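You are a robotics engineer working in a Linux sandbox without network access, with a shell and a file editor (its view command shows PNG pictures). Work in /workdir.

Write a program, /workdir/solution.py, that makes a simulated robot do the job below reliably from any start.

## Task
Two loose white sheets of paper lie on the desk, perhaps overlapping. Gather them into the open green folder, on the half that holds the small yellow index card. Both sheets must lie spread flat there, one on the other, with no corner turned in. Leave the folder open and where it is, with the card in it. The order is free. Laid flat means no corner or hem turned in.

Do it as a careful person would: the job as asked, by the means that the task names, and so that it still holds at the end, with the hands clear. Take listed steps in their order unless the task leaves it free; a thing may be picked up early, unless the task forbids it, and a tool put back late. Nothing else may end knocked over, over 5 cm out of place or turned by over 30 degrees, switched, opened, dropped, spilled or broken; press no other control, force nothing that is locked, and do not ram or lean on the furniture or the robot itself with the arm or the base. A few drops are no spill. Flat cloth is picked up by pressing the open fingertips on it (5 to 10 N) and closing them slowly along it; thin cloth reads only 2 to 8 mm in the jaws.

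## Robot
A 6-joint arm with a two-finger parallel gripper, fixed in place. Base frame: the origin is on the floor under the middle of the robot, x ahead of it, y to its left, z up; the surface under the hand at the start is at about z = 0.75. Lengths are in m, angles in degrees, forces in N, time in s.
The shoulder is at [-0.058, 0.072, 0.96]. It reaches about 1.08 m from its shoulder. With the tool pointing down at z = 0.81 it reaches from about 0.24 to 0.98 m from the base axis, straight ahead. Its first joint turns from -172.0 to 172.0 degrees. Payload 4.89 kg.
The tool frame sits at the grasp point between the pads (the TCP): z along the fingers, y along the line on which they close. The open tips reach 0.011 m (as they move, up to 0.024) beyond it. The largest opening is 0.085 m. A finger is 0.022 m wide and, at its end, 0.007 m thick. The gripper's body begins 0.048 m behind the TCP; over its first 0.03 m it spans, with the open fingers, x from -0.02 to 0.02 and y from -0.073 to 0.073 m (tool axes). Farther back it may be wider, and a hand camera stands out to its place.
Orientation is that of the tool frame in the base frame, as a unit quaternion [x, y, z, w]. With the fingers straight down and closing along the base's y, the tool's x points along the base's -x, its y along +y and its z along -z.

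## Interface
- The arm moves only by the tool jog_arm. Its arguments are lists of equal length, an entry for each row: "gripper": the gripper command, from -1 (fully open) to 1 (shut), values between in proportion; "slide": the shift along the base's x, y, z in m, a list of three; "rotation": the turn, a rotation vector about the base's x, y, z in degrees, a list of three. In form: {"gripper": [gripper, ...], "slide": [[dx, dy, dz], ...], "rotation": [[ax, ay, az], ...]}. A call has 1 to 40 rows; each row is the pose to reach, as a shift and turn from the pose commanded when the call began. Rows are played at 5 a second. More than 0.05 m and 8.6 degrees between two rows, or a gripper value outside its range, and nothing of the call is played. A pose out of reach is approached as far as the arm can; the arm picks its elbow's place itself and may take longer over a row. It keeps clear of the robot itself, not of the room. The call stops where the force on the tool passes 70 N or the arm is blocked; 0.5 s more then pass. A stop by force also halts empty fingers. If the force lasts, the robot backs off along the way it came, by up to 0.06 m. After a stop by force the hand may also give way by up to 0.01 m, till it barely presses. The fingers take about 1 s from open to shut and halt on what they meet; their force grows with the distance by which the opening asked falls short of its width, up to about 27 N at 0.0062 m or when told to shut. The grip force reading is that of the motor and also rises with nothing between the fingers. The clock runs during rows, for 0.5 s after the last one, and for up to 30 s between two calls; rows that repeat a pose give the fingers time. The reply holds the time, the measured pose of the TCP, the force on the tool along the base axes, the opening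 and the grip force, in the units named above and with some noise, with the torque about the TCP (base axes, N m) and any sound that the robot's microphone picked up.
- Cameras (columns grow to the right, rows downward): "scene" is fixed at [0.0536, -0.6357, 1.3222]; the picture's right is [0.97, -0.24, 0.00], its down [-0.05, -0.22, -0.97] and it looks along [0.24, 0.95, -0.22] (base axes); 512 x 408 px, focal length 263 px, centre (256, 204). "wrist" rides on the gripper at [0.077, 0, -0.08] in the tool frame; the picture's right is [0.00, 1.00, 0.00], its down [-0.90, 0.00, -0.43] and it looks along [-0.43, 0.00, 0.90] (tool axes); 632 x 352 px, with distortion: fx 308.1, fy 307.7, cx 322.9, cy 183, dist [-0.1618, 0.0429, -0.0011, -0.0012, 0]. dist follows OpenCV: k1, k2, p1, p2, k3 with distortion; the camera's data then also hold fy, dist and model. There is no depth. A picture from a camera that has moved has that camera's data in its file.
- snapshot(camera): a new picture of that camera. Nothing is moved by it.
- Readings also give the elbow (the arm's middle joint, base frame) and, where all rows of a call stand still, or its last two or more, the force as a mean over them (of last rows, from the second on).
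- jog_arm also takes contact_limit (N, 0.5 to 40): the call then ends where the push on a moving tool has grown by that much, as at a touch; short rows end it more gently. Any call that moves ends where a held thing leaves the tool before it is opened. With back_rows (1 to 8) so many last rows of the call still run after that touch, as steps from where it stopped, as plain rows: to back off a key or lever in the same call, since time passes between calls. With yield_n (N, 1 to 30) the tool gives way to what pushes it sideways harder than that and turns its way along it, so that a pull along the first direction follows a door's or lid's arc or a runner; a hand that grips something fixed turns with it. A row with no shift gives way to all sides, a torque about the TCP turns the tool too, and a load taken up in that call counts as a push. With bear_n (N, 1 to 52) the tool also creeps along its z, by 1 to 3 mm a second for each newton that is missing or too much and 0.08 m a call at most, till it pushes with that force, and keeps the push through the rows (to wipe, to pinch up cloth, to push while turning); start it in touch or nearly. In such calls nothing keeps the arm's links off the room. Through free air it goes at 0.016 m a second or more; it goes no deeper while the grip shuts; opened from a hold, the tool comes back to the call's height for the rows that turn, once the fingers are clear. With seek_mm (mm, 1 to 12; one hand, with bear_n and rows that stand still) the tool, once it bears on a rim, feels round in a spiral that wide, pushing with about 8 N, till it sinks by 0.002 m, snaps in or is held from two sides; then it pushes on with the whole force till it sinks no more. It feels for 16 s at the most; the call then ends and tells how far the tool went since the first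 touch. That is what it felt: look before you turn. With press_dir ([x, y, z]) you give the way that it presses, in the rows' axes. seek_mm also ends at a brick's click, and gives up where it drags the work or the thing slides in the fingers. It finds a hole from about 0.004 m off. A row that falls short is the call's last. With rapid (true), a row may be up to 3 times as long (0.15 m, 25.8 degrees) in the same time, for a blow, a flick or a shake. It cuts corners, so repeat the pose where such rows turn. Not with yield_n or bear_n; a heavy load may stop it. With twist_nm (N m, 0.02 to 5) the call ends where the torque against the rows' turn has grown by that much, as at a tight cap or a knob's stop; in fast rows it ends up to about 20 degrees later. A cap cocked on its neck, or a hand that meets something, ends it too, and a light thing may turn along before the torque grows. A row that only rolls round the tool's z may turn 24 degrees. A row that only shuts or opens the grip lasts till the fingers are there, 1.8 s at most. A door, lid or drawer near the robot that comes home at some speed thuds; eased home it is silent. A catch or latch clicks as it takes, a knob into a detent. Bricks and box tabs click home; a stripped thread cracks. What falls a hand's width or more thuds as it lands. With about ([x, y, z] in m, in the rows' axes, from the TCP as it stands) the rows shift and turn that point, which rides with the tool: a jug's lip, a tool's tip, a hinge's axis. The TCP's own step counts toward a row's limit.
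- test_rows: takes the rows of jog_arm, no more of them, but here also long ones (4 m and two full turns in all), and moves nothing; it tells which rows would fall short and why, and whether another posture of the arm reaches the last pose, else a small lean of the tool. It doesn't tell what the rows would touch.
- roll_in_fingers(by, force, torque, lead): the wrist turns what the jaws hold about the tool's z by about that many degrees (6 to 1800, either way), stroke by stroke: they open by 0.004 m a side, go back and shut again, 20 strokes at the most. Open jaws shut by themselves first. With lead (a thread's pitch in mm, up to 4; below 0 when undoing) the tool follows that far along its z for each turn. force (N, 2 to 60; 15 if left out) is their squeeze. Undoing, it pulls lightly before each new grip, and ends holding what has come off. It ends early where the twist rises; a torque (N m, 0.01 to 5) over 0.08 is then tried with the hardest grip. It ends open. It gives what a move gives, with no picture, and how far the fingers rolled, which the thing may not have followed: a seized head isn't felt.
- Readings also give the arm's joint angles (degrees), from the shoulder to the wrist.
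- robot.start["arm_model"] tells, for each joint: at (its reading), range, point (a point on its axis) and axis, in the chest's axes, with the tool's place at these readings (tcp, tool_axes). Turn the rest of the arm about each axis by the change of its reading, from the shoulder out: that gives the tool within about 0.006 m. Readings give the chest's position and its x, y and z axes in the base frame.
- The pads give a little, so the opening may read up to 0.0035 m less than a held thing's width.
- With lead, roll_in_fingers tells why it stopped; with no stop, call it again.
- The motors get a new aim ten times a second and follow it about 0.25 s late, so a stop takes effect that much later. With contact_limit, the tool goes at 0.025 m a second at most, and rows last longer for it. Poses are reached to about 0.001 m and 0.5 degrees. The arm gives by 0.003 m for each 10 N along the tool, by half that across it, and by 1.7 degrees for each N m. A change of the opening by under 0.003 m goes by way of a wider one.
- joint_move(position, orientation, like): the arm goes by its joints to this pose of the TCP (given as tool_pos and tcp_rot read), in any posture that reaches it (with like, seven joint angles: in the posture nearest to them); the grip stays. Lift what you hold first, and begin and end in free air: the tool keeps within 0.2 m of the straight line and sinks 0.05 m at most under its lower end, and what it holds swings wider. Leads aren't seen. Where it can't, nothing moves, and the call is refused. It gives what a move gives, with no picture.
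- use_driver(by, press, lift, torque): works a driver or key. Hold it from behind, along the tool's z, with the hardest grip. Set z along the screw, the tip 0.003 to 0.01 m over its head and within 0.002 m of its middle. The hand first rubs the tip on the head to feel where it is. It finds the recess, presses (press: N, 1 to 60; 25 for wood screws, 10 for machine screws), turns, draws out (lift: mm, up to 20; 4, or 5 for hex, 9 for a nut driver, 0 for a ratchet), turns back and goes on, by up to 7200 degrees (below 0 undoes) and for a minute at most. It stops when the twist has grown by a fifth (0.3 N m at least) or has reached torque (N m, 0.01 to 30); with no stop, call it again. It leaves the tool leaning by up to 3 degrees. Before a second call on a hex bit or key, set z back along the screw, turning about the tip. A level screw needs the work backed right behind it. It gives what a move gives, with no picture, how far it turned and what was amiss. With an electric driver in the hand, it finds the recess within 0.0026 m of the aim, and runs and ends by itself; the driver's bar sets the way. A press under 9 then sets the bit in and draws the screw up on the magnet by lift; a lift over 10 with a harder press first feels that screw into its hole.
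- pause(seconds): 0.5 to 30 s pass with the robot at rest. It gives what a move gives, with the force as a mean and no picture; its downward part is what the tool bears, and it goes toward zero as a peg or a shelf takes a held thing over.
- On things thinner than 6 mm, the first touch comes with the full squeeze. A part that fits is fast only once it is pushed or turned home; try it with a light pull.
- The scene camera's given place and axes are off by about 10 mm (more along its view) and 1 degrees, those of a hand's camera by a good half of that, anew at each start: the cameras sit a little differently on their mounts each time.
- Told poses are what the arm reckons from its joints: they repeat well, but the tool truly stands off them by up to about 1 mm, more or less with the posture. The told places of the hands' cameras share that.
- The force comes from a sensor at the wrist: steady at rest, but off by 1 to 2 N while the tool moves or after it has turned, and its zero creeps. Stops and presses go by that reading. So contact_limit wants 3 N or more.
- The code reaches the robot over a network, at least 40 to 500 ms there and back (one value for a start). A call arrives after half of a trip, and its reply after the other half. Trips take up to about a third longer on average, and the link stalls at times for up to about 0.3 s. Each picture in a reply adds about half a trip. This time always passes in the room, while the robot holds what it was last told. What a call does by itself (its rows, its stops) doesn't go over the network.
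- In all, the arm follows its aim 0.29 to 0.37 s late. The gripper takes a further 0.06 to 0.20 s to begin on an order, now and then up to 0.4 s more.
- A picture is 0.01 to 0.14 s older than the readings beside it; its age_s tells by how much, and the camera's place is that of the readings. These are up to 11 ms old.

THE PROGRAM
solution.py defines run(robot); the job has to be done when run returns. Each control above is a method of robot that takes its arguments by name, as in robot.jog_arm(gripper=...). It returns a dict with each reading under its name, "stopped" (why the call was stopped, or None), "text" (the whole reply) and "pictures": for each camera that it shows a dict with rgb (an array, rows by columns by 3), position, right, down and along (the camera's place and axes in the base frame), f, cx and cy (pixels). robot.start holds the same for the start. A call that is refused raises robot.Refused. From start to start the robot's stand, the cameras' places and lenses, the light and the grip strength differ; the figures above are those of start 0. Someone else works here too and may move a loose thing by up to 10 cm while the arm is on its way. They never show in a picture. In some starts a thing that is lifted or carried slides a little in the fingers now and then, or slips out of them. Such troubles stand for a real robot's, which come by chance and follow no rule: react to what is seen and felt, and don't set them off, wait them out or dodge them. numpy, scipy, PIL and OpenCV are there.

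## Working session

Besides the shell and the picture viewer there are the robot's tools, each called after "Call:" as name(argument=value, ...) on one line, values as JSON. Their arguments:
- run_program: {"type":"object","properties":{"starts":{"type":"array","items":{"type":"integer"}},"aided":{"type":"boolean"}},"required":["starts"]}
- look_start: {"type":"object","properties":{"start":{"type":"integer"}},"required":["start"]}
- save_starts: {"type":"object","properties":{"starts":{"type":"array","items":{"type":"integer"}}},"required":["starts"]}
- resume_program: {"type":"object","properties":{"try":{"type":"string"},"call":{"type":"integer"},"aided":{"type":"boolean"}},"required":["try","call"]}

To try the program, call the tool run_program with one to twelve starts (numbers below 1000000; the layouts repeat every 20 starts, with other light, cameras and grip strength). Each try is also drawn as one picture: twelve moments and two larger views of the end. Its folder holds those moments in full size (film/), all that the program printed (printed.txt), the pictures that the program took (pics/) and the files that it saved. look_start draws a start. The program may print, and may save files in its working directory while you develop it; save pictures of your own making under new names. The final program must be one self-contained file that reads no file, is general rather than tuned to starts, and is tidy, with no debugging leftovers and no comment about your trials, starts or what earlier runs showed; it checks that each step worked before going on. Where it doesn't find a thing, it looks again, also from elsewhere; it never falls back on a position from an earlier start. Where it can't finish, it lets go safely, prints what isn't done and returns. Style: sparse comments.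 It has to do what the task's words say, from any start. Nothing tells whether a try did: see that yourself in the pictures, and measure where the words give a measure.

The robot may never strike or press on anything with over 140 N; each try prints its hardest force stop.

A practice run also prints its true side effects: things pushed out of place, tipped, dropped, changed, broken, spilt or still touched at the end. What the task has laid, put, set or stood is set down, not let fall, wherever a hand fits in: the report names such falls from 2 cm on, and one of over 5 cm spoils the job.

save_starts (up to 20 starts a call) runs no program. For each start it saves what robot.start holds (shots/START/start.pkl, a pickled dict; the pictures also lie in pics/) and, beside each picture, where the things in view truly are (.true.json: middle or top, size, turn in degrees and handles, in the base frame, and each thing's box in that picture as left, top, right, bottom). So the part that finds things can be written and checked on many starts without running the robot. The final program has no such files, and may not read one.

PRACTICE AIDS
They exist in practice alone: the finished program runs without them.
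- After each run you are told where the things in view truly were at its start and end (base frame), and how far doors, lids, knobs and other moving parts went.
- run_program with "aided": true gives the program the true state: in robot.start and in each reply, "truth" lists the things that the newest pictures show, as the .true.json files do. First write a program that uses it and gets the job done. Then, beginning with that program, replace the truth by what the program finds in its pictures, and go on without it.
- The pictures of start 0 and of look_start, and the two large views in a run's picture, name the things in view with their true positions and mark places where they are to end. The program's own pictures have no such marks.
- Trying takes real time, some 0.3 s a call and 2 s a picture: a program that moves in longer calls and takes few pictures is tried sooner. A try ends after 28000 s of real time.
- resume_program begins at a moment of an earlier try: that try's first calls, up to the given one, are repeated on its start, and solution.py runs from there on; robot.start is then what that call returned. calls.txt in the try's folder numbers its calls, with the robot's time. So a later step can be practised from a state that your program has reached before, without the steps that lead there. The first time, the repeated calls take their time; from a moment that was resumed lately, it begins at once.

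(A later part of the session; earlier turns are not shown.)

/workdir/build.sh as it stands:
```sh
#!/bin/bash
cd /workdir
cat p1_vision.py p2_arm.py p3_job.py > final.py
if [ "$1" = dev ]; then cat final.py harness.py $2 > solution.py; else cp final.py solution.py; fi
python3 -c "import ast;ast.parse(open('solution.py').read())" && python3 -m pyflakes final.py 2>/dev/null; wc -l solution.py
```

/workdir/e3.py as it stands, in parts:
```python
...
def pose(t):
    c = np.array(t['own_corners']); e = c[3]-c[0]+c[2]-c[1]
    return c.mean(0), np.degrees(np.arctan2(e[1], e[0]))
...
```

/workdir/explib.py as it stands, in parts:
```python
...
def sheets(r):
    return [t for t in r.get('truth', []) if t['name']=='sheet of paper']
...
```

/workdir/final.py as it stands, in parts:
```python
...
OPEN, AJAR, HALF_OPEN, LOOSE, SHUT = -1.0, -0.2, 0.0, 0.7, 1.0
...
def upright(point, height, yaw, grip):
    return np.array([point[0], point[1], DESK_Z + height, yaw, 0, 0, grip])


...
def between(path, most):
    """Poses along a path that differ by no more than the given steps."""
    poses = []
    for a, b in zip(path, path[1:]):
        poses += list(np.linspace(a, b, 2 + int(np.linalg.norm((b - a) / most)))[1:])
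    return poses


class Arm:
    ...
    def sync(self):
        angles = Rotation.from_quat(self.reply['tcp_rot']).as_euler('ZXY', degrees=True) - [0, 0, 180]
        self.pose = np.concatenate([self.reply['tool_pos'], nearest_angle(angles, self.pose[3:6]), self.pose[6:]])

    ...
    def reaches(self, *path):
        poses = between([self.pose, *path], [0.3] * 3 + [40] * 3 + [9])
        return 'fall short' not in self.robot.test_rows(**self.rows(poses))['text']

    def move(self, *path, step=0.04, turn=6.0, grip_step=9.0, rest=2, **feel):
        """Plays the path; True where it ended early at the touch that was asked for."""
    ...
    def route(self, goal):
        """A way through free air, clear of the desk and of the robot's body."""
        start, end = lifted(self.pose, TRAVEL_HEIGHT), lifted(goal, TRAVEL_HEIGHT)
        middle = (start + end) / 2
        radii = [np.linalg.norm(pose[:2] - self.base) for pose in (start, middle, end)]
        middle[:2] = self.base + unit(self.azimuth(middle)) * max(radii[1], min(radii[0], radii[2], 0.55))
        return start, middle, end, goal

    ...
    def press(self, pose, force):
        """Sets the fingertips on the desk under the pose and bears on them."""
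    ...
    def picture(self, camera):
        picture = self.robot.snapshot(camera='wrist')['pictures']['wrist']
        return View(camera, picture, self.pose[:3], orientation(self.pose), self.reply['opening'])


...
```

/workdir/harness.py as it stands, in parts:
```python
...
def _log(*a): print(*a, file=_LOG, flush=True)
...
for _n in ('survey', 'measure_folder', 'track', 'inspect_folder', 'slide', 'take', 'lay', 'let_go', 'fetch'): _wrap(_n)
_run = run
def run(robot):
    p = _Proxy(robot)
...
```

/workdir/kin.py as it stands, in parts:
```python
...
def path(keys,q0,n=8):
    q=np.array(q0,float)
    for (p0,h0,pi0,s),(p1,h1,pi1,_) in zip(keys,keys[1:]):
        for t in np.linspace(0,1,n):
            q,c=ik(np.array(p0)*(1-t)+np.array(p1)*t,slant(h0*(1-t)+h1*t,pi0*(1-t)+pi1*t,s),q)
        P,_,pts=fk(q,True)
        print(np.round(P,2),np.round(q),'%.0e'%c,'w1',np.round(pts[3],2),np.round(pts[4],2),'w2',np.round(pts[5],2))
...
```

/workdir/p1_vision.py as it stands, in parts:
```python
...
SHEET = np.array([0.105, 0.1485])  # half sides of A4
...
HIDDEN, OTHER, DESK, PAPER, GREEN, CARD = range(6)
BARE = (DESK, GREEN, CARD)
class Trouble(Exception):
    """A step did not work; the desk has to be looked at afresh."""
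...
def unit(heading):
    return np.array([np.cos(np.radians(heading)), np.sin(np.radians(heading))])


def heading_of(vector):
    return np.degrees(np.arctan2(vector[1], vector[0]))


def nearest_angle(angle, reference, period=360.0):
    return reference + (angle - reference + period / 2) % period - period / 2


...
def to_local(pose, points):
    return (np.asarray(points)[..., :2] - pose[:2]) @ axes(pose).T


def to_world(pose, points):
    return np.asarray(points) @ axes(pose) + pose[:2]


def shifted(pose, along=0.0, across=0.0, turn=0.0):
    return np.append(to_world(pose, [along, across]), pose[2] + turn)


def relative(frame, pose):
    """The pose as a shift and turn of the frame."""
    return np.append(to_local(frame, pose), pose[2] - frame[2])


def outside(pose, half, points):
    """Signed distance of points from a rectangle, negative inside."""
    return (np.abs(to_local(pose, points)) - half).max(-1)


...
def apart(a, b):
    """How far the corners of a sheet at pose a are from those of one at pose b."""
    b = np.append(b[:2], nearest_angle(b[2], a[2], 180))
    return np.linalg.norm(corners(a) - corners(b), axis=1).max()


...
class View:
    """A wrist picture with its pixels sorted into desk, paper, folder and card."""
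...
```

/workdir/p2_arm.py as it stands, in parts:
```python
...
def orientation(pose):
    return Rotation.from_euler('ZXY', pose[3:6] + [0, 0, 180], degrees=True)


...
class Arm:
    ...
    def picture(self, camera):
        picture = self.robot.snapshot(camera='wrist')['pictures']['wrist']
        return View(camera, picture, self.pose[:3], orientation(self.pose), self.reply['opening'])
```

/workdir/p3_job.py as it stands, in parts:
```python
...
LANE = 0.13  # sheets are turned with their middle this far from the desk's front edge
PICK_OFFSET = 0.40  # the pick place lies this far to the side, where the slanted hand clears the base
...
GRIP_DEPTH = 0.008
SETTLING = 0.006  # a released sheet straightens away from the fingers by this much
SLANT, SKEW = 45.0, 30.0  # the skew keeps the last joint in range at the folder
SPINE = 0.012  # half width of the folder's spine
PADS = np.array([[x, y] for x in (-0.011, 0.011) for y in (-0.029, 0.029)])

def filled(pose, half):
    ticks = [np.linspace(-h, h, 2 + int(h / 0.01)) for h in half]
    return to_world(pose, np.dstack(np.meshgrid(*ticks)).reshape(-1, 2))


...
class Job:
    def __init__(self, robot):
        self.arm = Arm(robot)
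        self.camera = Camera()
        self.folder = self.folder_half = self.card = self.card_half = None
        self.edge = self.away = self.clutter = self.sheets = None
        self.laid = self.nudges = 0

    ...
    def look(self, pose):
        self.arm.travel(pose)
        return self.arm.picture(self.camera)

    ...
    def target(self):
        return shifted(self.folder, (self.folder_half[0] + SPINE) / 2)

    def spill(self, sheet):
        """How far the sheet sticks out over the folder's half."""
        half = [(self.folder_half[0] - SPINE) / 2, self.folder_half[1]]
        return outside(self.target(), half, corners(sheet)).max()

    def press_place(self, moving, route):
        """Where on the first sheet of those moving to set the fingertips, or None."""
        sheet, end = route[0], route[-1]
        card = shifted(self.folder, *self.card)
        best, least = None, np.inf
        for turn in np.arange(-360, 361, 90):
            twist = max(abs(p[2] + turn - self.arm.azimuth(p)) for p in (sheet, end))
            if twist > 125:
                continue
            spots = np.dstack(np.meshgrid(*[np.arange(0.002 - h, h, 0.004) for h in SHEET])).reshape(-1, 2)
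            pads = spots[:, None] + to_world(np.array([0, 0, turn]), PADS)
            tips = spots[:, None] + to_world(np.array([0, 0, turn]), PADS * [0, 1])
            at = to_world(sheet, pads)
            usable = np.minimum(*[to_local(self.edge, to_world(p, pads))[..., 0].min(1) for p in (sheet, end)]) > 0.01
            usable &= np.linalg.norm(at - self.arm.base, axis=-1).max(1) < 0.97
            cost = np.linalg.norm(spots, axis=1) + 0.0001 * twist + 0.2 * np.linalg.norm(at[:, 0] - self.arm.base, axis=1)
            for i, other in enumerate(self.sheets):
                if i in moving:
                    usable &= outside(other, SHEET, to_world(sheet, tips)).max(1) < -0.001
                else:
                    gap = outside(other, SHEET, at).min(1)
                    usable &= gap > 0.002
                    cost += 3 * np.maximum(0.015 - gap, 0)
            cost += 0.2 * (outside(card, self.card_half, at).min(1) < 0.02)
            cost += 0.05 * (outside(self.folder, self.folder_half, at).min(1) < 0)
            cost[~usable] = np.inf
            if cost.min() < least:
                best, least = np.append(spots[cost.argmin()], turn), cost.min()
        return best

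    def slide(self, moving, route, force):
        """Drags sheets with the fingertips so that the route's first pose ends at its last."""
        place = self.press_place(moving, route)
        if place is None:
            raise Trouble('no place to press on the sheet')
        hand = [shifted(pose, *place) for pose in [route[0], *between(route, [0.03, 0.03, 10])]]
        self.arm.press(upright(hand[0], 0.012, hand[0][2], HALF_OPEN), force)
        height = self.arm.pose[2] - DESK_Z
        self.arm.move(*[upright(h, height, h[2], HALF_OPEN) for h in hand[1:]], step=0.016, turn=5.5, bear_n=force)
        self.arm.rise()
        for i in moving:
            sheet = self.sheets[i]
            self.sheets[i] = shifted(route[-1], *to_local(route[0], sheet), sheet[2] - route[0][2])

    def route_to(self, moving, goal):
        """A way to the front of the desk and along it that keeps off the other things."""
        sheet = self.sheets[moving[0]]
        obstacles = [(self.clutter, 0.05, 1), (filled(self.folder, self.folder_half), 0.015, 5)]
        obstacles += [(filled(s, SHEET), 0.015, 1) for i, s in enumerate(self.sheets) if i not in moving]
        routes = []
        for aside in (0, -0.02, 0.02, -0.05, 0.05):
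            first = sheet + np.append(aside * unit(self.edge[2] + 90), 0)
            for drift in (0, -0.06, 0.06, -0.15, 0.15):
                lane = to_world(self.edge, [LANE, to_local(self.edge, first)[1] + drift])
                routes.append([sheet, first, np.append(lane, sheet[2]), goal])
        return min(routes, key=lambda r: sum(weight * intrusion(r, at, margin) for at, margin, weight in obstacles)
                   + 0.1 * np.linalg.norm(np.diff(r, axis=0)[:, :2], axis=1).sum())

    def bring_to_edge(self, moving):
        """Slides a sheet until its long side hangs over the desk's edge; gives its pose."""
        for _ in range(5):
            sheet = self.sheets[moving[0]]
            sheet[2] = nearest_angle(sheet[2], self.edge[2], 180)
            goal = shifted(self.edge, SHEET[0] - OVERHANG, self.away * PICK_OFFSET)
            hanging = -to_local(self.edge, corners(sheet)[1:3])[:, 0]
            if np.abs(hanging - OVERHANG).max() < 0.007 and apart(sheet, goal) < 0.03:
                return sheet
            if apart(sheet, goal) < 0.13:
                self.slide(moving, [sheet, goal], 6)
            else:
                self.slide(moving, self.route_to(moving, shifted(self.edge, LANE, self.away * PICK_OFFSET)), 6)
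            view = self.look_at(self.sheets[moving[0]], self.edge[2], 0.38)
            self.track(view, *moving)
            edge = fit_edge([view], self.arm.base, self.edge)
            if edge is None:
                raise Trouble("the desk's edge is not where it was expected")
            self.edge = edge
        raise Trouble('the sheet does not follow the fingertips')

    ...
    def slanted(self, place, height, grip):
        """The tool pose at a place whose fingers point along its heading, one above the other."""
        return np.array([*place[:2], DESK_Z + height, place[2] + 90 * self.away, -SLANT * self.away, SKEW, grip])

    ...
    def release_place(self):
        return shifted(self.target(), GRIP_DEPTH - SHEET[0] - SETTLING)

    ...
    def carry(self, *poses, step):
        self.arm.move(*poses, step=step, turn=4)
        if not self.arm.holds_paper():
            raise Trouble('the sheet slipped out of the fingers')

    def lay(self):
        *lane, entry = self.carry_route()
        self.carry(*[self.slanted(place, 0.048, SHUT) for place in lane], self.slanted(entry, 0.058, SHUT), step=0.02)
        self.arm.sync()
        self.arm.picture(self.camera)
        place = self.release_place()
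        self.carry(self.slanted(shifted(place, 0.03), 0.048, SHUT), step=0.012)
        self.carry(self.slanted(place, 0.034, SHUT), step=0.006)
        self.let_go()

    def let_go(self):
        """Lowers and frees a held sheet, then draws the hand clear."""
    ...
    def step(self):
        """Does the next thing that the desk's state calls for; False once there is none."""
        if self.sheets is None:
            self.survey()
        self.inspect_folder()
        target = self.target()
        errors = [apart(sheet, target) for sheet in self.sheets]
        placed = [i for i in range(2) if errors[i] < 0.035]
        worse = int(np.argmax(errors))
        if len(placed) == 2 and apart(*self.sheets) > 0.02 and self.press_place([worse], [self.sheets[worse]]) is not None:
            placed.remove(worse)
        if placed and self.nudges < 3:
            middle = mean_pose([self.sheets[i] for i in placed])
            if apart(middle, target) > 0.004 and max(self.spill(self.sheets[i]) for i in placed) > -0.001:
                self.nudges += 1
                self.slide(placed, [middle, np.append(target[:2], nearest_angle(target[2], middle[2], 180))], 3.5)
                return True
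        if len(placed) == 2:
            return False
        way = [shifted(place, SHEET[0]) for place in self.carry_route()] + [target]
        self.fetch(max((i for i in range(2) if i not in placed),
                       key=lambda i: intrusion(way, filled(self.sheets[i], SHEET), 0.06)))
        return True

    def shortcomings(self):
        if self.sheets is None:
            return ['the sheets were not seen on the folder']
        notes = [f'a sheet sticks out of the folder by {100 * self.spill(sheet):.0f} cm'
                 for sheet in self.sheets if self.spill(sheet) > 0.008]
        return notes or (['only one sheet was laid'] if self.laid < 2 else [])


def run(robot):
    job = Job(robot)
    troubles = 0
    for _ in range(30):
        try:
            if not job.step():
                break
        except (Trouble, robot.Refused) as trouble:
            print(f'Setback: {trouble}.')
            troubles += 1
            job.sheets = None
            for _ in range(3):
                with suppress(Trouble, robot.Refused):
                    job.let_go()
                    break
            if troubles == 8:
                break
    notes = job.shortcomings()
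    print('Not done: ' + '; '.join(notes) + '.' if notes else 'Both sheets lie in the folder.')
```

```bash
cd /workdir && cp p3_job.py p3_job.bak1 && python3 - <<'EOF'
s=open('p3_job.py').read()
s=s.replace('''SETTLING = 0.006  # a released sheet straightens away from the fingers by this much
''','''SETTLING = 0.007  # a released sheet straightens away from the fingers by this much
TRAILING = (0.093, 0.0, -1.0)  # the flat part of a carried sheet, as a shift and turn from the grip
''')
s=s.replace('''        self.arm.press(upright(hand[0], 0.012, hand[0][2], HALF_OPEN), force)
''','''        view = self.look(upright(hand[0], 0.18, hand[0][2], HALF_OPEN))
        if misfit([view], self.sheets, SHEET, 0.012, BARE, [PAPER]) > 0.001:
            raise Trouble('a sheet has moved')
        self.arm.press(upright(hand[0], 0.012, hand[0][2], HALF_OPEN), force)
''')
s=s.replace('''        self.arm.sync()
        self.arm.picture(self.camera)
        place = self.release_place()
        self.carry(''','''        view = self.arm.picture(self.camera)
        if misfit([view], [self.folder], self.folder_half, 0.006, [DESK], [GREEN]) > 0.0012 and self.turned_back < 2:
            self.turned_back += 1
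            self.carry(self.slanted(lane[-1], 0.048, SHUT), step=0.02)
            raise Trouble('the folder has moved')
        place = self.corrected(self.release_place(), entry, view)
        self.carry(''')
s=s.replace('''    def lay(self):
''','''    def corrected(self, place, grip, view):
        """The release place, made up for a sheet that has slid in the fingers."""
        expected = shifted(grip, *TRAILING)
        held = fit_trailing_sheet(view, expected)
        if held is None or apart(held, expected) < 0.007:
            return place
        along, across, turn = relative(held, grip)
        for share in (1, 0.5, 0):
            other = shifted(shifted(shifted(place, *TRAILING), turn=(share - 1) * turn), along, across, turn)
            if self.arm.reaches(self.slanted(other, 0.034, SHUT), self.slanted(shifted(other, -0.05), 0.042, SHUT)):
                return other
        return place

    def lay(self):
''')
s=s.replace('self.laid = self.nudges = 0','self.laid = self.nudges = self.turned_back = 0')
s=s[:s.index('    def shortcomings')]+'''    def shortcomings(self):
        notes = [f'a sheet sticks out of the folder by {100 * self.spill(sheet):.0f} cm'
                 for sheet in self.sheets if self.spill(sheet) > 0.008]
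        return notes or (['only one sheet could be made out'] if self.laid < 2 else [])


def run(robot):
    job = Job(robot)
    notes, troubles = ['the sheets do not both lie in the folder'], 0
    for _ in range(30):
        try:
            if not job.step():
                notes = job.shortcomings()
                break
        except (Trouble, robot.Refused) as trouble:
            print(f'Setback: {trouble}.')
            troubles += 1
            job.sheets = None
            for _ in range(3):
                with suppress(Trouble, robot.Refused):
                    job.let_go()
                    break
            if troubles == 8:
                break
    print('Not done: ' + '; '.join(notes) + '.' if notes else 'Both sheets lie in the folder.')
'''
open('p3_job.py','w').write(s)
h=open('harness.py').read()
h=h.replace("_run = run\n","""_misfit = misfit
def misfit(*a, **k):
    r = _misfit(*a, **k); _log('    misfit m=%s: %.5f' % (a[3], r)); return r
_fts = fit_trailing_sheet
def fit_trailing_sheet(v, g):
    r = _fts(v, g); _log('    trailing', None if r is None else np.round(relative(g, r), 4)); return r
_run = run
""")
open('harness.py','w').write(h)
EOF
./build.sh dev; cat t2.py t3.py; ls shots/20 shots/20/pics
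```

```text
936 solution.py
from rv import *
import time
base=np.array([.06,0]); ims=[]
for s in (0,1,3,4,6,7,8,9,10,11):
    run='007_start%d'%s
    L=open(f'runs/{run}/log.txt').read(); k=L.split('measure_folder')[0].count(' pic ')+2
    TR,V,cam=load(run,k); t0=time.time()
    sh=find_sheets(V,base+.45) ; T=[tpose(t) for t in TR[k-2][2] if t['name']=='sheet of paper']
    print(s,k, sh and [round(1000*min(apart(x,t) for x in sh),1).item() for t in T], round(time.time()-t0,1))
from rv import *
for run in ['007_start%d'%s for s in (0,1,3,4,6,7,8,9,10,11)]:
    TR,V,cam=load(run); out=''
    for k,((num,p,tr,r),v) in enumerate(zip(TR,V)):
        if r['opening']>0.01: continue
        e=Rotation.from_quat(r['tcp_rot']).as_euler('ZXY',degrees=True); place=np.array([*r['tool_pos'][:2],e[0]+90])
        f=fit_trailing_sheet(v,shifted(place,0.097+0.012,-0.01,4)); t=[t for t in tr if t['name']=='open folder'][0]; T=np.array([*t['top'][:2],t['yaw']])
        S=[tpose(t) for t in TR[k+1][2] if t['name']=='sheet of paper']; i=int(np.argmin([np.linalg.norm(tpose(t)[:2]-place[:2]-.1*unit(place[2])) for t in tr if t['name']=='sheet of paper']))
        S[i][2]=nearest_angle(S[i][2],-19,180); sc=[1000,1000,1]
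        out+=' held %s laid %s misfit %.5f'%((relative(place,f)*sc).round(1),(relative(T,S[i])*sc).round(1),misfit([v],[shifted(T,-.1275)],np.array([.245,.1535]),0.006,[DESK],[GREEN]))
    print(run,out)
shots/20:
pics
start.pkl

shots/20/pics:
000_scene.json
000_scene.png
000_scene.true.json
000_wrist.json
000_wrist.png
000_wrist.true.json
```

```bash
cd /workdir && python3 - <<'EOF'
s=open('p2_arm.py').read()
s=s.replace('''        return View(camera, picture, self.pose[:3], orientation(self.pose), self.reply['opening'])''','''        reply = self.reply
        return View(camera, picture, reply['tool_pos'], Rotation.from_quat(reply['tcp_rot']), reply['opening'])''')
open('p2_arm.py','w').write(s)
EOF
cat > f_offset.py <<'EOF'

# fault: the first sheet is laid 1.5 cm / 4 deg off, the second 2.2 cm the other way
_rp = Job.corrected
_cnt = [0]
def _bad(self, place, grip, view):
    p = _rp(self, place, grip, view); _cnt[0] += 1
    if _cnt[0] == 1: _log('FAULT 1'); return shifted(p, 0.012, 0.008, -4)
    if _cnt[0] == 2: _log('FAULT 2'); return shifted(p, -0.012, -0.018, 2)
    return p
Job.corrected = _bad
EOF
./build.sh dev f_offset.py
```

```text
947 solution.py
```

Call:
run_program(starts=[20], aided=true)

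```text
start 20: the program ran to its end; ended at 564 s after 285 calls; force stops 2, the hardest at 70 N; side effects: index card tipped; index card was pushed out of place; folder was pushed out of place; picture: runs/010_start20/film.png
truly, at the start (base frame, m): sheet of paper middle [0.704, 0.47, 0.751], its own corners [[0.526, 0.433, 0.75], [0.679, 0.29, 0.75], [0.882, 0.507, 0.752], [0.728, 0.65, 0.751]], 100% lying open; open folder top [0.443, 0.678, 0.751], turned -19.0 degrees; sheet of paper middle [0.849, 0.323, 0.751], its own corners [[0.672, 0.285, 0.75], [0.826, 0.143, 0.75], [1.027, 0.362, 0.751], [0.872, 0.504, 0.752]], 100% lying open; green folder middle [0.438, 0.68, 0.753], turned -19.0 degrees; index card middle [0.443, 0.678, 0.752], turned -45.0 degrees; folder cover middle [0.212, 0.758, 0.751], turned to 180.0 degrees (shut 0.0, open 180.0)
truly, at the end (base frame, m): sheet of paper middle [0.478, 0.179, 0.755], its own corners [[0.33, 0.073, 0.744], [0.528, 0.004, 0.754], [0.625, 0.284, 0.751], [0.427, 0.353, 0.753]], 100% lying open; open folder top [0.445, 0.266, 0.761], turned -24.0 degrees; sheet of paper middle [0.467, 0.166, 0.767], its own corners [[0.326, 0.056, 0.785], [0.527, -0.003, 0.791], [0.608, 0.278, 0.754], [0.406, 0.335, 0.756]], 100% lying open
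truly, parts that move: folder cover turns from 0 (shut) to 180 (open) degrees: 180 at the start, 174.4 to 180 on the way, 174.4 at the end; left monitor screen turns from 0 (shut) to 12 (open) degrees: 0 at the start, 0 to 0 on the way, 0 at the end; left monitor dimmer key slides from 0 (shut) to 2 (open) mm: -0 at the start, -0 to -0 on the way, -0 at the end; left monitor brighter key slides from 0 (shut) to 2 (open) mm: -0 at the start, -0 to -0 on the way, -0 at the end; left monitor power key slides from 0 (shut) to 2 (open) mm: -0 at the start, -0 to -0 on the way, -0 at the end; menu key slides from 0 (shut) to 3 (open) mm: -0 at the start, -0 to -0 on the way, -0 at the end; right ctrl key slides from 0 (shut) to 3 (open) mm: -0 at the start, -0 to -0 on the way, -0 at the end; sym key slides from 0 (shut) to 3 (open) mm: -0 at the start, -0 to -0 on the way, -0 at the end
Setback: a move fell short (stopped in row 15: the force on the tool passed its limit at 70 N (the readings are from after the stop); the commanded pose is now the measured one).
Setback: the sheets could not be found.
Setback: the sheets could not be found.
Setback: the sheets could not be found.
Setback: the sheets could not be found.
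Setback: the sheets could not be found.
Setback: the sheets could not be found.
Setback: the sheets could not be found.
Not done: the sheets do not both lie in the folder.
```

View /workdir/runs/010_start20/film.png

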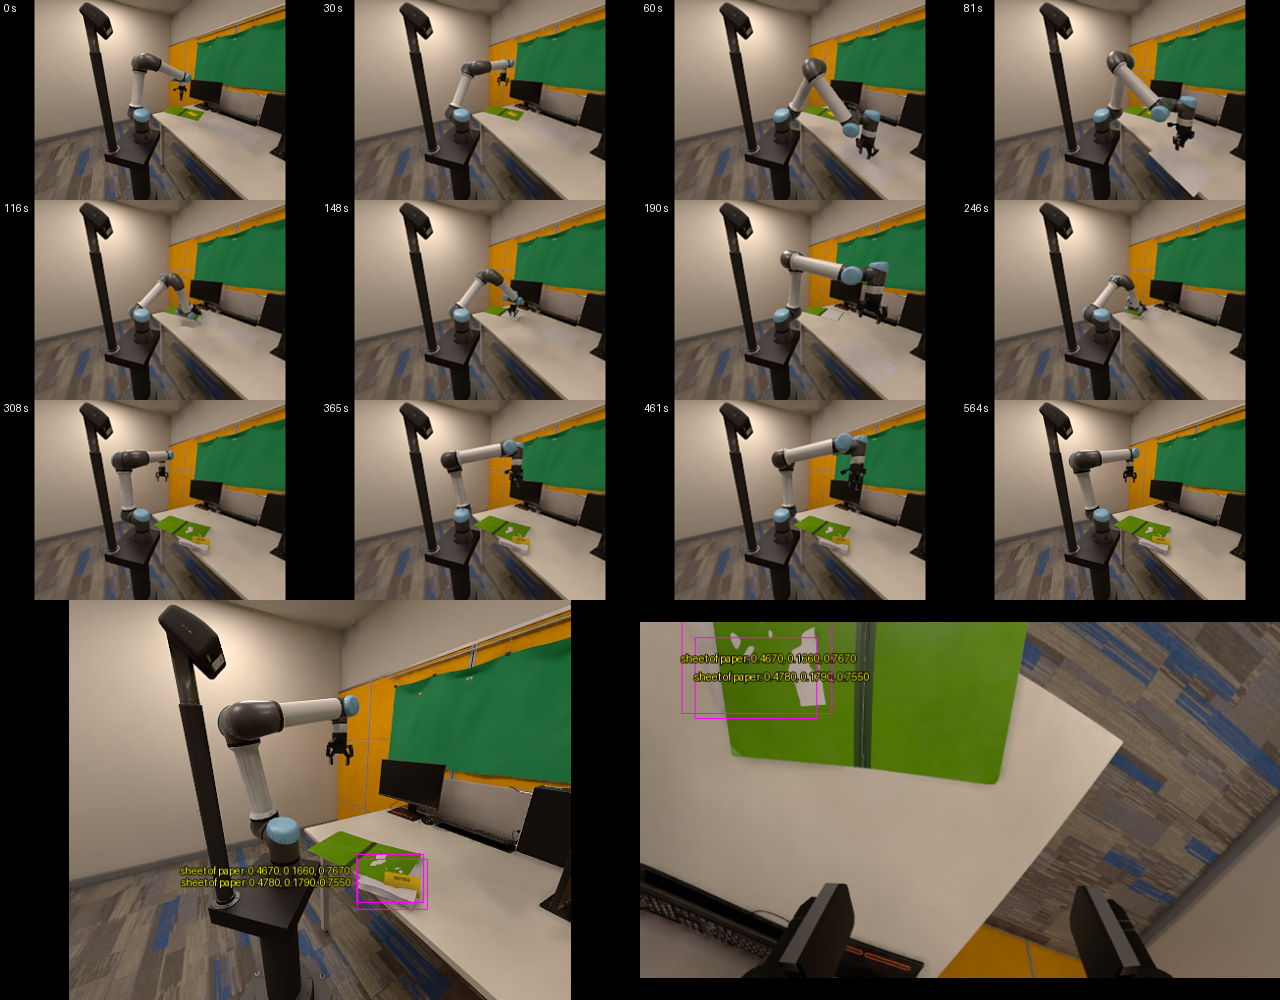

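```bash
cd /workdir && ls runs | tail -3; awk '/FAULT 1/{f=1} f' runs/010_start20/log.txt | cut -c1-230 | grep -v "^    #" | head -70; grep misfit runs/010_start20/log.txt | head -12
```

```text
007_start9
008_start11
010_start20
FAULT 1
let_go []
inspect_folder []
  pic 12 #63  S(0.4540 0.6735 -24.5) top 0.754 op 1.00 S(0.8492 0.3235 -42.6) top 0.751 op 1.00 fold [0.443, 0.678] -19.0 card [0.443, 0.678] -45.0
track [1]
    misfit m=0.005: 0.00000
  est (0.8477 0.3225 -42.3) (0.4528 0.6739 -24.4) target (0.4423 0.6784 -18.9) edge (0.2624 0.2022 45.0)
  est (0.8477 0.3225 -42.3) (0.4528 0.6739 -24.4) target (0.4423 0.6784 -18.9) edge (0.2624 0.2022 45.0)
slide [[1], [[0.453, 0.674, -24.424], [0.442, 0.678, -18.858]], 3.5]
  pic 13 #65  S(0.4540 0.6735 -24.5) top 0.754 op 1.00 S(0.8492 0.3235 -42.6) top 0.751 op 1.00 fold [0.443, 0.678] -19.0 card [0.443, 0.678] -45.0
    misfit m=0.012: 0.00000
inspect_folder []
  pic 14 #74  S(0.4427 0.6772 -19.0) top 0.754 op 1.00 S(0.8492 0.3235 -42.6) top 0.751 op 1.00 fold [0.443, 0.679] -19.0 card [0.441, 0.679] -44.0
track [1]
    misfit m=0.005: 0.00000
  est (0.8477 0.3225 -42.3) (0.4419 0.6778 -19.0) target (0.4421 0.6780 -19.0) edge (0.2624 0.2022 45.0)
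  est (0.8477 0.3225 -42.3) (0.4419 0.6778 -19.0) target (0.4421 0.6780 -19.0) edge (0.2624 0.2022 45.0)
fetch [0]
  pic 15 #77  S(0.4427 0.6772 -19.0) top 0.754 op 1.00 S(0.8492 0.3235 -42.6) top 0.751 op 1.00 fold [0.443, 0.679] -19.0
track [0]
    misfit m=0.005: 0.00000
  est (0.8483 0.3233 -42.5) (0.4419 0.6778 -19.0) target (0.4421 0.6780 -19.0) edge (0.2624 0.2022 45.0)
slide [[0], [[0.848, 0.323, -42.498], [0.848, 0.323, -42.498], [0.629, 0.019, -42.498], [0.637, 0.011, 44.992]], 6]
  pic 16 #79  S(0.4427 0.6772 -19.0) top 0.754 op 1.00 S(0.8492 0.3235 -42.6) top 0.751 op 1.00 fold [0.443, 0.679] -19.0
    misfit m=0.012: 0.00000
  pic 17 #89  S(0.4427 0.6772 -19.0) top 0.754 op 1.00 S(0.6352 0.0125 45.1) top 0.751 op 1.00 fold [0.443, 0.679] -19.0
track [0]
    misfit m=0.005: 0.00000
  est (0.6342 0.0125 45.0) (0.4419 0.6778 -19.0) target (0.4421 0.6780 -19.0) edge (0.2624 0.2022 45.0)
slide [[0], [[0.634, 0.013, 44.959], [0.588, -0.037, 45.06]], 6]
  pic 18 #91  S(0.4427 0.6772 -19.0) top 0.754 op 1.00 S(0.6352 0.0125 45.1) top 0.751 op 1.00 fold [0.443, 0.679] -19.0
    misfit m=0.012: 0.00000
  pic 19 #100  S(0.4427 0.6772 -19.0) top 0.754 op 1.00 S(0.5898 -0.0375 45.1) top 0.751 op 1.00 fold [0.443, 0.679] -19.0
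track [0]
    misfit m=0.005: 0.00000
  est (0.5887 -0.0377 45.1) (0.4419 0.6778 -19.0) target (0.4421 0.6780 -19.0) edge (0.2625 0.2028 45.1)
take [[0.589, -0.038, 45.071]]
lay []
  pic 20 #109  S(0.4427 0.6772 -19.0) top 0.754 op 1.00 S(0.6198 0.5300 -20.8) top 0.803 op 0.98 fold [0.443, 0.679] -19.0 card [0.441, 0.679] -44.0
    misfit m=0.006: 0.00000
    trailing [-0.0005 -0.0027 -0.3216]
FAULT 2
let_go []
inspect_folder []
  pic 21 #120  S(0.4423 0.6775 -18.9) top 0.754 op 1.00 S(0.4255 0.6675 -18.1) top 0.755 op 1.00 fold [0.443, 0.679] -19.0 card [0.441, 0.679] -44.0
track [0, 1]
    misfit m=0.005: 0.00000
  est (0.4421 0.6774 -19.0) (0.4246 0.6681 -18.0) target (0.4426 0.6793 -18.7) edge (0.2622 0.2020 45.0)
  est (0.4421 0.6774 -19.0) (0.4246 0.6681 -18.0) target (0.4426 0.6793 -18.7) edge (0.2622 0.2020 45.0)
fetch [1]
  pic 22 #123  S(0.4423 0.6775 -18.9) top 0.754 op 1.00 S(0.4255 0.6675 -18.1) top 0.755 op 1.00 fold [0.443, 0.679] -19.0 card [0.441, 0.679] -44.0
track [1]
    misfit m=0.005: 0.00000
  est (0.4420 0.6772 -19.0) (0.4244 0.6681 -18.0) target (0.4426 0.6793 -18.7) edge (0.2622 0.2020 45.0)
slide [[1], [[0.424, 0.668, -18.0], [0.424, 0.668, -18.0], [0.245, 0.404, -18.0], [0.637, 0.011, 44.987]], 6]
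  pic 23 #125  S(0.4423 0.6775 -18.9) top 0.754 op 1.00 S(0.4255 0.6675 -18.1) top 0.755 op 1.00 fold [0.443, 0.679] -19.0 card [0.441, 0.679] -44.0
    misfit m=0.012: 0.00000
!! TROUBLE in slide a move fell short (stopped in row 15: the force on the tool passed its limit at 70 N (the readings are from after the stop); the commanded pose is now the measured one)
!! TROUBLE in fetch a move fell short (stopped in row 15: the force on the tool passed its limit at 70 N (the readings are from after the stop); the commanded pose is now the measured one)
let_go []
!! TROUBLE in let_go a move fell short (stopped in row 1: the force on the tool passed its limit at 70 N (the readings are from after the stop); the commanded pose is now the measured one)
let_go []
survey []
  pic 24 #136  S(0.4775 0.1785 -19.2) top 0.760 op 1.00 S(0.4667 0.1665 -16.1) top 0.795 op 1.00 fold [0.445, 0.266] -24.0 card [0.497, 0.084] -1.0
  pic 25 #138  S(0.4775 0.1785 -19.2) top 0.760 op 1.00 S(0.4667 0.1665 -16.1) top 0.795 op 1.00 fold [0.445, 0.266] -24.0
  pic 26 #140  S(0.4775 0.1785 -19.2) top 0.760 op 1.00 S(0.4667 0.1665 -16.1) top 0.795 op 1.00 fold [0.445, 0.266] -24.0
  pic 27 #142  S(0.4775 0.1785 -19.2) top 0.760 op 1.00 S(0.4667 0.1665 -16.1) top 0.795 op 1.00 fold [0.445, 0.266] -24.0
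  pic 28 #144  S(0.4775 0.1785 -19.2) top 0.760 op 1.00 S(0.4667 0.1665 -16.1) top 0.795 op 1.00 fold [0.445, 0.266] -24.0
  pic 29 #146  S(0.4775 0.1785 -19.2) top 0.760 op 1.00 S(0.4667 0.1665 -16.1) top 0.795 op 1.00 fold [0.445, 0.266] -24.0
  pic 30 #148  S(0.4775 0.1785 -19.2) top 0.760 op 1.00 S(0.4667 0.1665 -16.1) top 0.795 op 1.00 fold [0.445, 0.266] -24.0 card [0.497, 0.084] -1.0
    misfit m=0.005: 0.00000
    misfit m=0.005: 0.00000
    misfit m=0.012: 0.00000
    misfit m=0.005: 0.00008
    misfit m=0.012: 0.00000
    misfit m=0.005: 0.00008
    misfit m=0.006: 0.00000
    misfit m=0.005: 0.00000
    misfit m=0.012: 0.00000
    misfit m=0.005: 0.00000
    misfit m=0.005: 0.00000
    misfit m=0.012: 0.00000
```

```bash
cd /workdir && awk '/pic 23/{f=1} /pic 24/{f=0} f' runs/010_start20/log.txt | cut -c1-200; awk '/pic 13/{f=1} /pic 14/{f=0} f' runs/010_start20/log.txt | cut -c1-200; python3 rv.py 3 010_start20:13,21,22r,23,23r,12r
```

```text
  pic 23 #125  S(0.4423 0.6775 -18.9) top 0.754 op 1.00 S(0.4255 0.6675 -18.1) top 0.755 op 1.00 fold [0.443, 0.679] -19.0 card [0.441, 0.679] -44.0
    misfit m=0.012: 0.00000
    #126 t=275.5 8 [0.3601, 0.804, 0.7905] F [-0.3, -0.3, -0.4] op 0.0424 j [60, 62, 0, 46, 108, 90, 79]    
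    #127 t=277.4 8 [0.3603, 0.804, 0.7748] F [0.1, 0.3, 0.6] op 0.0424 j [60, 63, 0, 47, 110, 90, 78] {'contact_limit': 3} stopped in row 7: the force on the tool changed by as much as was aske  
    #128 t=278.7 3 [0.3604, 0.8041, 0.7746] F [-0.3, -1.5, 6.8] op 0.0424 j [60, 63, 0, 47, 110, 90, 78] {'bear_n': 6}   
    #129 t=284.4 25 [0.1918, 0.5178, 0.7745] F [-2.2, 2.1, 6.7] op 0.0429 j [61, 27, 0, 119, 146, 90, 76] {'bear_n': 6}   
    #130 t=290.1 25 [0.3514, 0.2257, 0.7744] F [-1.2, 1.3, 5.9] op 0.0424 j [17, 12, 0, 145, 157, 90, -4] {'bear_n': 6}   
    #131 t=293.6 25 [0.4216, 0.1138, 0.7768] F [-1.0, -0.8, 0.4] op 0.0464 j [-3, 12, 0, 143, 155, 90, -37] {'bear_n': 6} stopped in row 15: the force on the tool passed its limit at 70 N (the  
!! TROUBLE in slide a move fell short (stopped in row 15: the force on the tool passed its limit at 70 N (the readings are from after the stop); the commanded pose is now the measured one)
!! TROUBLE in fetch a move fell short (stopped in row 15: the force on the tool passed its limit at 70 N (the readings are from after the stop); the commanded pose is now the measured one)
let_go []
    #132 t=294.4 2 [0.4222, 0.1135, 0.7777] F [-0.3, -0.7, 1.2] op 0.0424 j [-3, 12, 0, 143, 155, 90, -37]  stopped in row 1: the force on the tool passed its limit at 70 N (the   
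!! TROUBLE in let_go a move fell short (stopped in row 1: the force on the tool passed its limit at 70 N (the readings are from after the stop); the commanded pose is now the measured one)
let_go []
    #133 t=295.5 2 [0.4223, 0.1132, 0.7851] F [-1.1, -0.6, 0.1] op 0.0424 j [-3, 11, 0, 143, 154, 90, -37]    
    #134 t=297.2 5 [0.4221, 0.1139, 0.8802] F [-0.8, -0.6, 0.1] op 0.0424 j [-3, -5, 0, 137, 132, 90, -37]    
survey []
    #135 t=300.7 14 [0.5375, 0.15, 1.2003] F [-0.8, -0.2, 0.1] op 0.0848 j [2, -1, 0, 82, 82, 90, -16]    
  pic 13 #65  S(0.4540 0.6735 -24.5) top 0.754 op 1.00 S(0.8492 0.3235 -42.6) top 0.751 op 1.00 fold [0.443, 0.678] -19.0 card [0.443, 0.678] -45.0
    misfit m=0.012: 0.00000
    #66 t=146.1 8 [0.4429, 0.5921, 0.7899] F [-1.9, -1.5, 0.5] op 0.0424 j [46, 42, 0, 86, 128, 90, -20]    
    #67 t=148.0 7 [0.4433, 0.5925, 0.7744] F [0.2, 0.2, 0.5] op 0.0424 j [46, 44, 0, 87, 130, 90, -19] {'contact_limit': 3} stopped in row 6: the force on the tool changed by as much as was aske  
    #68 t=149.3 3 [0.4434, 0.5927, 0.7743] F [0.1, -0.2, 3.8] op 0.0429 j [46, 44, 0, 87, 130, 90, -19] {'bear_n': 3.5}   
    #69 t=150.8 4 [0.4402, 0.5956, 0.7745] F [-0.3, 0.0, 2.6] op 0.0429 j [46, 44, 0, 86, 130, 90, -25] {'bear_n': 3.5}   
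    #70 t=152.1 3 [0.4399, 0.5954, 0.7829] F [-0.6, 0.4, -0.9] op 0.0424 j [46, 43, 0, 86, 129, 90, -25]    
    #71 t=153.8 5 [0.4401, 0.5955, 0.8786] F [-0.3, -0.1, -0.2] op 0.0424 j [46, 36, 0, 82, 118, 90, -25]    
inspect_folder []
    #73 t=157.1 12 [0.3027, 0.6661, 1.1285] F [-0.3, 0.0, -0.5] op 0.0851 j [59, 29, 0, 56, 84, 90, -12]    
```

View /workdir/pics/a.png

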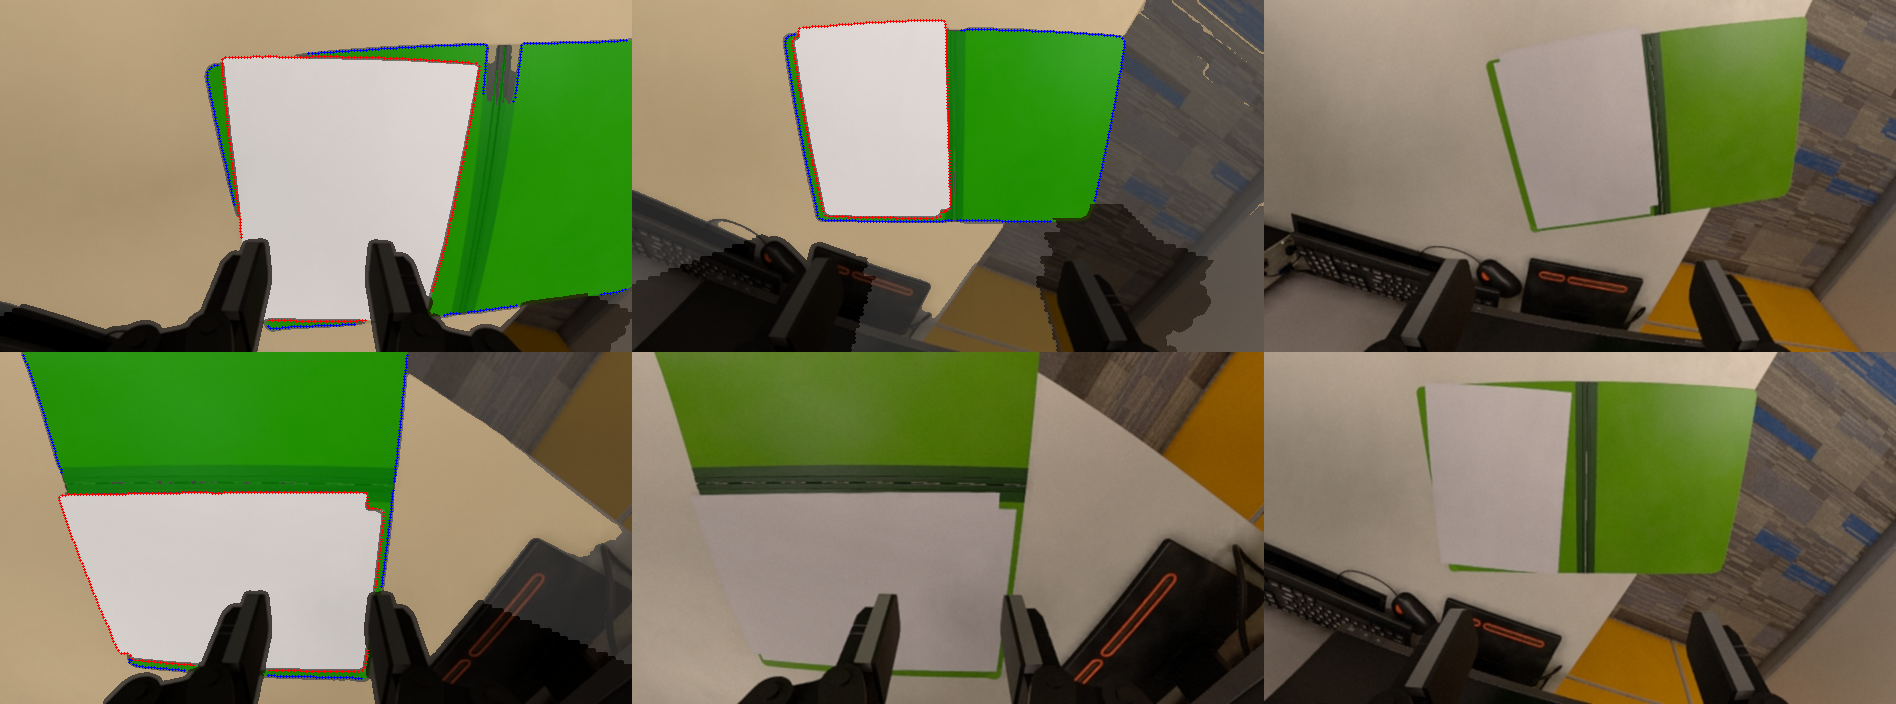

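```bash
cd /workdir && python3 - <<'EOF'
s=open('p3_job.py').read()
a=s.index('    def press_place'); b=s.index('    def slide')
s=s[:a]+'''    def press_costs(self, moving, pads):
        """How bad each place for the pads is; their corners are given by step of the way and place."""
        def gaps(pose, half):
            return outside(pose, half, pads).min(2)

        reach = np.linalg.norm(pads - self.arm.base, axis=-1).max(2)
        on_folder = (outside(self.folder, self.folder_half, pads) < 0.003).sum(2)
        usable = (to_local(self.edge, pads)[..., 0].min((0, 2)) > 0.01) & (reach.max(0) < 0.97)
        cost = 0.2 * reach[0] + 0.05 * on_folder.any(0) + 0.3 * (np.diff(on_folder, axis=0) > 0).any(0)
        for raised in ((shifted(self.folder, *self.card), self.card_half), (self.folder, [SPINE, self.folder_half[1]])):
            cost += 0.2 * (gaps(*raised).min(0) < 0.02)
        tips = (pads[0, :, :2] + pads[0, :, 2:]) / 2
        for i, sheet in enumerate(self.sheets):
            if i in moving:
                # a pad may overhang the paper on the bare desk, but would drag the folder
                usable &= outside(sheet, SHEET, tips).max(1) < -0.001
                usable &= ~on_folder.any(0) | (outside(sheet, SHEET, pads[0]).max(1) < -0.004)
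            else:
                gap = gaps(sheet, SHEET)
                usable &= gap[0] > 0.002
                cost += 3 * np.maximum(0.015 - gap[0], 0) + 0.3 * (gap.min(0) < 0)
        return np.where(usable, cost, np.inf)

    def press_place(self, moving, route):
        """Where to set the fingertips, as a shift and turn of the route's poses, or None."""
        way = [route[0], *between(route, [0.03, 0.03, 15])]
        spots = filled(np.zeros(3), SHEET - 0.002, 0.004)
        best, least = None, np.inf
        for turn in np.arange(-360, 361, 90):
            twist = max(abs(pose[2] + turn - self.arm.azimuth(pose)) for pose in way)
            if twist < 125:
                pads = spots[:, None] + to_world(np.array([0, 0, turn]), PADS)
                cost = self.press_costs(moving, np.array([to_world(pose, pads) for pose in way]))
                cost += np.linalg.norm(spots, axis=1) + 0.0001 * twist
                if cost.min() < least:
                    best, least = np.append(spots[cost.argmin()], turn), cost.min()
        return best

'''+s[b:]
s=s.replace('''def filled(pose, half):
    ticks = [np.linspace(-h, h, 2 + int(h / 0.01)) for h in half]''','''def filled(pose, half, step=0.02):
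    ticks = [np.linspace(-h, h, 2 + int(2 * h / step)) for h in half]''')
s=s.replace('''        routes = []
        for aside in (0, -0.02, 0.02, -0.05, 0.05):
            first = sheet + np.append(aside * unit(self.edge[2] + 90), 0)
            for drift''','''        shifts = [aside * unit(self.edge[2] + 90) for aside in (0, -0.02, 0.02, -0.05, 0.05)]
        shifts += [out * unit(self.folder[2]) for out in (0.1, 0.2)]
        routes = []
        for shift in shifts:
            first = sheet + np.append(shift, 0)
            for drift''')
s=s.replace('''        placed = [i for i in range(2) if errors[i] < 0.035]
        worse = int(np.argmax(errors))
        if len(placed) == 2 and apart(*self.sheets) > 0.02 and self.press_place([worse], [self.sheets[worse]]) is not None:
            placed.remove(worse)
''','''        placed = [i for i in range(2) if errors[i] < 0.035
                  or errors[i] < 0.07 and self.press_place([i], [self.sheets[i]]) is None]
''')
open('p3_job.py','w').write(s)
EOF
cat > f_slip.py <<'EOF'

# fault: fingers open when the sheet is a given distance short of its release place
_SHORT = [0.11, None, 0.06, None]
_cnt = [0]
_corr = Job.corrected
def _bad(self, place, grip, view):
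    p = _corr(self, place, grip, view); k = _cnt[0]; _cnt[0] += 1
    d = _SHORT[k] if k < len(_SHORT) else None
    if d is not None:
        _log('FAULT slip', d)
        at = p + (grip - p) * d / 0.22
        self.carry(self.slanted(at, 0.05, SHUT), step=0.012)
        self.arm.move(self.slanted(at, 0.05, 0.8), rest=1)
        self.arm.move(self.slanted(shifted(at, -0.04), 0.05, 0.8), step=0.012, rest=0)
        self.arm.move(self.slanted(shifted(at, -0.04), 0.05, SHUT), rest=3)
    return p
Job.corrected = _bad
EOF
./build.sh dev f_slip.py; python3 - <<'EOF'
import sys; sys.path.insert(0,'/workdir')
from rv import *
import time
class A: 
    base=np.array([.06,0])
    def azimuth(s,p): return heading_of(p[:2]-s.base)
j=Job.__new__(Job); j.arm=A(); j.folder=shifted(np.array([.443,.678,-19.]),-.1275); j.folder_half=np.array([.245,.1535]); j.card=np.array([.1275,0,-26]); j.card_half=np.array([.0635,.038])
j.edge=np.array([.2624,.2022,45.]); j.away=-1; j.clutter=np.zeros((0,2))
goal=shifted(j.edge,LANE,-.4); T=j.target()
for name,sh in (('start',[np.array([.704,.47,47.]),np.array([.849,.323,47.4])]),('start',[np.array([.704,.47,-43.]),np.array([.849,.323,-42.6])]),('short 11',[shifted(T,.11,-.04),np.array([.849,.323,-42.6])]),('short 4',[shifted(T,.04,-.01),T]),('long 4',[shifted(T,-.04,-.01),T]),('side',[shifted(T,0,.05),T]),('rot',[shifted(T,0,0,14),T])):
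    j.sheets=sh; t0=time.time(); r=j.route_to([0],goal); p=j.press_place([0],r)
    print(name,np.round(r,3).tolist(),p,round(time.time()-t0,2))
j.sheets=[shifted(T,.02,.01,3),T]; print(j.press_place([0,1],[shifted(T,.01,.005,1.5),T]))
EOF
```

```text
962 solution.py
start [[0.704, 0.47, 47.0], [0.69, 0.484, 47.0], [0.47, 0.179, 47.0], [0.637, 0.011, 45.0]] [1.38777878e-17 0.00000000e+00 0.00000000e+00] 0.37
start [[0.704, 0.47, -43.0], [0.69, 0.484, -43.0], [0.427, 0.221, -43.0], [0.637, 0.011, 45.0]] [1.38777878e-17 0.00000000e+00 0.00000000e+00] 0.26
short 11 [[0.535, 0.604, -19.0], [0.724, 0.539, -19.0], [0.459, 0.189, -19.0], [0.637, 0.011, 45.0]] [ 0.02376923 -0.00395946  0.        ] 0.31
short 4 [[0.479, 0.655, -19.0], [0.668, 0.59, -19.0], [0.469, 0.179, -19.0], [0.637, 0.011, 45.0]] [ 0.09111538 -0.01583784  0.        ] 0.32
long 4 [[0.403, 0.681, -19.0], [0.417, 0.667, -19.0], [0.242, 0.407, -19.0], [0.637, 0.011, 45.0]] [-0.08715385 -0.01583784  0.        ] 0.32
side [[0.46, 0.725, -19.0], [0.649, 0.66, -19.0], [0.425, 0.223, -19.0], [0.637, 0.011, 45.0]] None 0.35
rot [[0.444, 0.678, -5.0], [0.633, 0.613, -5.0], [0.441, 0.208, -5.0], [0.637, 0.011, 45.0]] None 0.32
[-3.96153846e-02 -8.31486486e-02  9.00000000e+01]
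```

```bash
cd /workdir && python3 - <<'EOF'
s=open('p3_job.py').read()
s=s.replace('''            cost += 0.2 * (gaps(*raised).min(0) < 0.02)
''','''            gap = gaps(*raised).min(0)
            usable &= gap > 0.004
            cost += 0.2 * (gap < 0.02)
''')
s=s.replace('''    def route_to(self, moving, goal):
        """A way to the front of the desk and along it that keeps off the other things."""
        sheet = self.sheets[moving[0]]
''','''    def way_out(self, moving):
        """A route to the front of the desk and along it to the pick place that keeps off the other things."""
        sheet, goal = self.sheets[moving[0]], shifted(self.edge, LANE, self.away * PICK_OFFSET)
        sheet[2] = nearest_angle(sheet[2], goal[2], 180)
''')
s=s.replace('''            if apart(sheet, goal) < 0.13:
                self.slide(moving, [sheet, goal], 6)
            else:
                self.slide(moving, self.route_to(moving, shifted(self.edge, LANE, self.away * PICK_OFFSET)), 6)
''','''            self.slide(moving, [sheet, goal] if apart(sheet, goal) < 0.13 else self.way_out(moving), 6)
''')
s=s.replace("self.press_place([i], [self.sheets[i]]) is None]","self.press_place([i], self.way_out([i])) is None]")
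open('p3_job.py','w').write(s)
EOF
./build.sh dev f_slip.py
```

```text
962 solution.py
```

Call:
run_program(starts=[21], aided=true)

```text
start 21: the program ran to its end; ended at 621 s after 230 calls; force stops 0; side effects: none; picture: runs/011_start21/film.png
truly, at the start (base frame, m): sheet of paper middle [0.668, 0.506, 0.751], its own corners [[0.49, 0.469, 0.75], [0.644, 0.325, 0.75], [0.846, 0.543, 0.752], [0.693, 0.686, 0.751]], 100% lying open; open folder top [0.407, 0.714, 0.751], turned -19.0 degrees; sheet of paper middle [0.814, 0.359, 0.751], its own corners [[0.636, 0.32, 0.75], [0.791, 0.178, 0.75], [0.992, 0.397, 0.751], [0.837, 0.539, 0.752]], 100% lying open; green folder middle [0.403, 0.715, 0.753], turned -19.0 degrees; index card middle [0.407, 0.714, 0.752], turned -45.0 degrees
truly, at the end (base frame, m): sheet of paper middle [0.413, 0.712, 0.752], its own corners [[0.262, 0.61, 0.751], [0.459, 0.536, 0.751], [0.564, 0.813, 0.754], [0.368, 0.888, 0.751]], 100% lying open; open folder top [0.407, 0.714, 0.751], turned -19.0 degrees; sheet of paper middle [0.404, 0.712, 0.753], its own corners [[0.259, 0.602, 0.752], [0.458, 0.538, 0.752], [0.549, 0.821, 0.753], [0.349, 0.885, 0.751]], 100% lying open; green folder middle [0.403, 0.715, 0.753], turned -19.0 degrees; folder cover middle [0.177, 0.793, 0.751], turned to 180.0 degrees (shut 0.0, open 180.0); left monitor screen middle [0.552, 0.983, 1.003], turned to 0.0 degrees (shut 0.0, open 12.0)
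truly, parts that move: folder cover turns from 0 (shut) to 180 (open) degrees: 180 at the start, 180 to 180 on the way, 180 at the end; left monitor screen turns from 0 (shut) to 12 (open) degrees: 0 at the start, 0 to 0 on the way, 0 at the end; left monitor dimmer key slides from 0 (shut) to 2 (open) mm: -0 at the start, -0 to -0 on the way, -0 at the end; left monitor brighter key slides from 0 (shut) to 2 (open) mm: -0 at the start, -0 to -0 on the way, -0 at the end; left monitor power key slides from 0 (shut) to 2 (open) mm: -0 at the start, -0 to -0 on the way, -0 at the end; menu key slides from 0 (shut) to 3 (open) mm: -0 at the start, -0 to -0 on the way, -0 at the end; right ctrl key slides from 0 (shut) to 3 (open) mm: -0 at the start, -0 to -0 on the way, -0 at the end; sym key slides from 0 (shut) to 3 (open) mm: -0 at the start, -0 to -0 on the way, -0 at the end
Setback: the sheet slipped out of the fingers.
Setback: the sheet slipped out of the fingers.
Both sheets lie in the folder.
```

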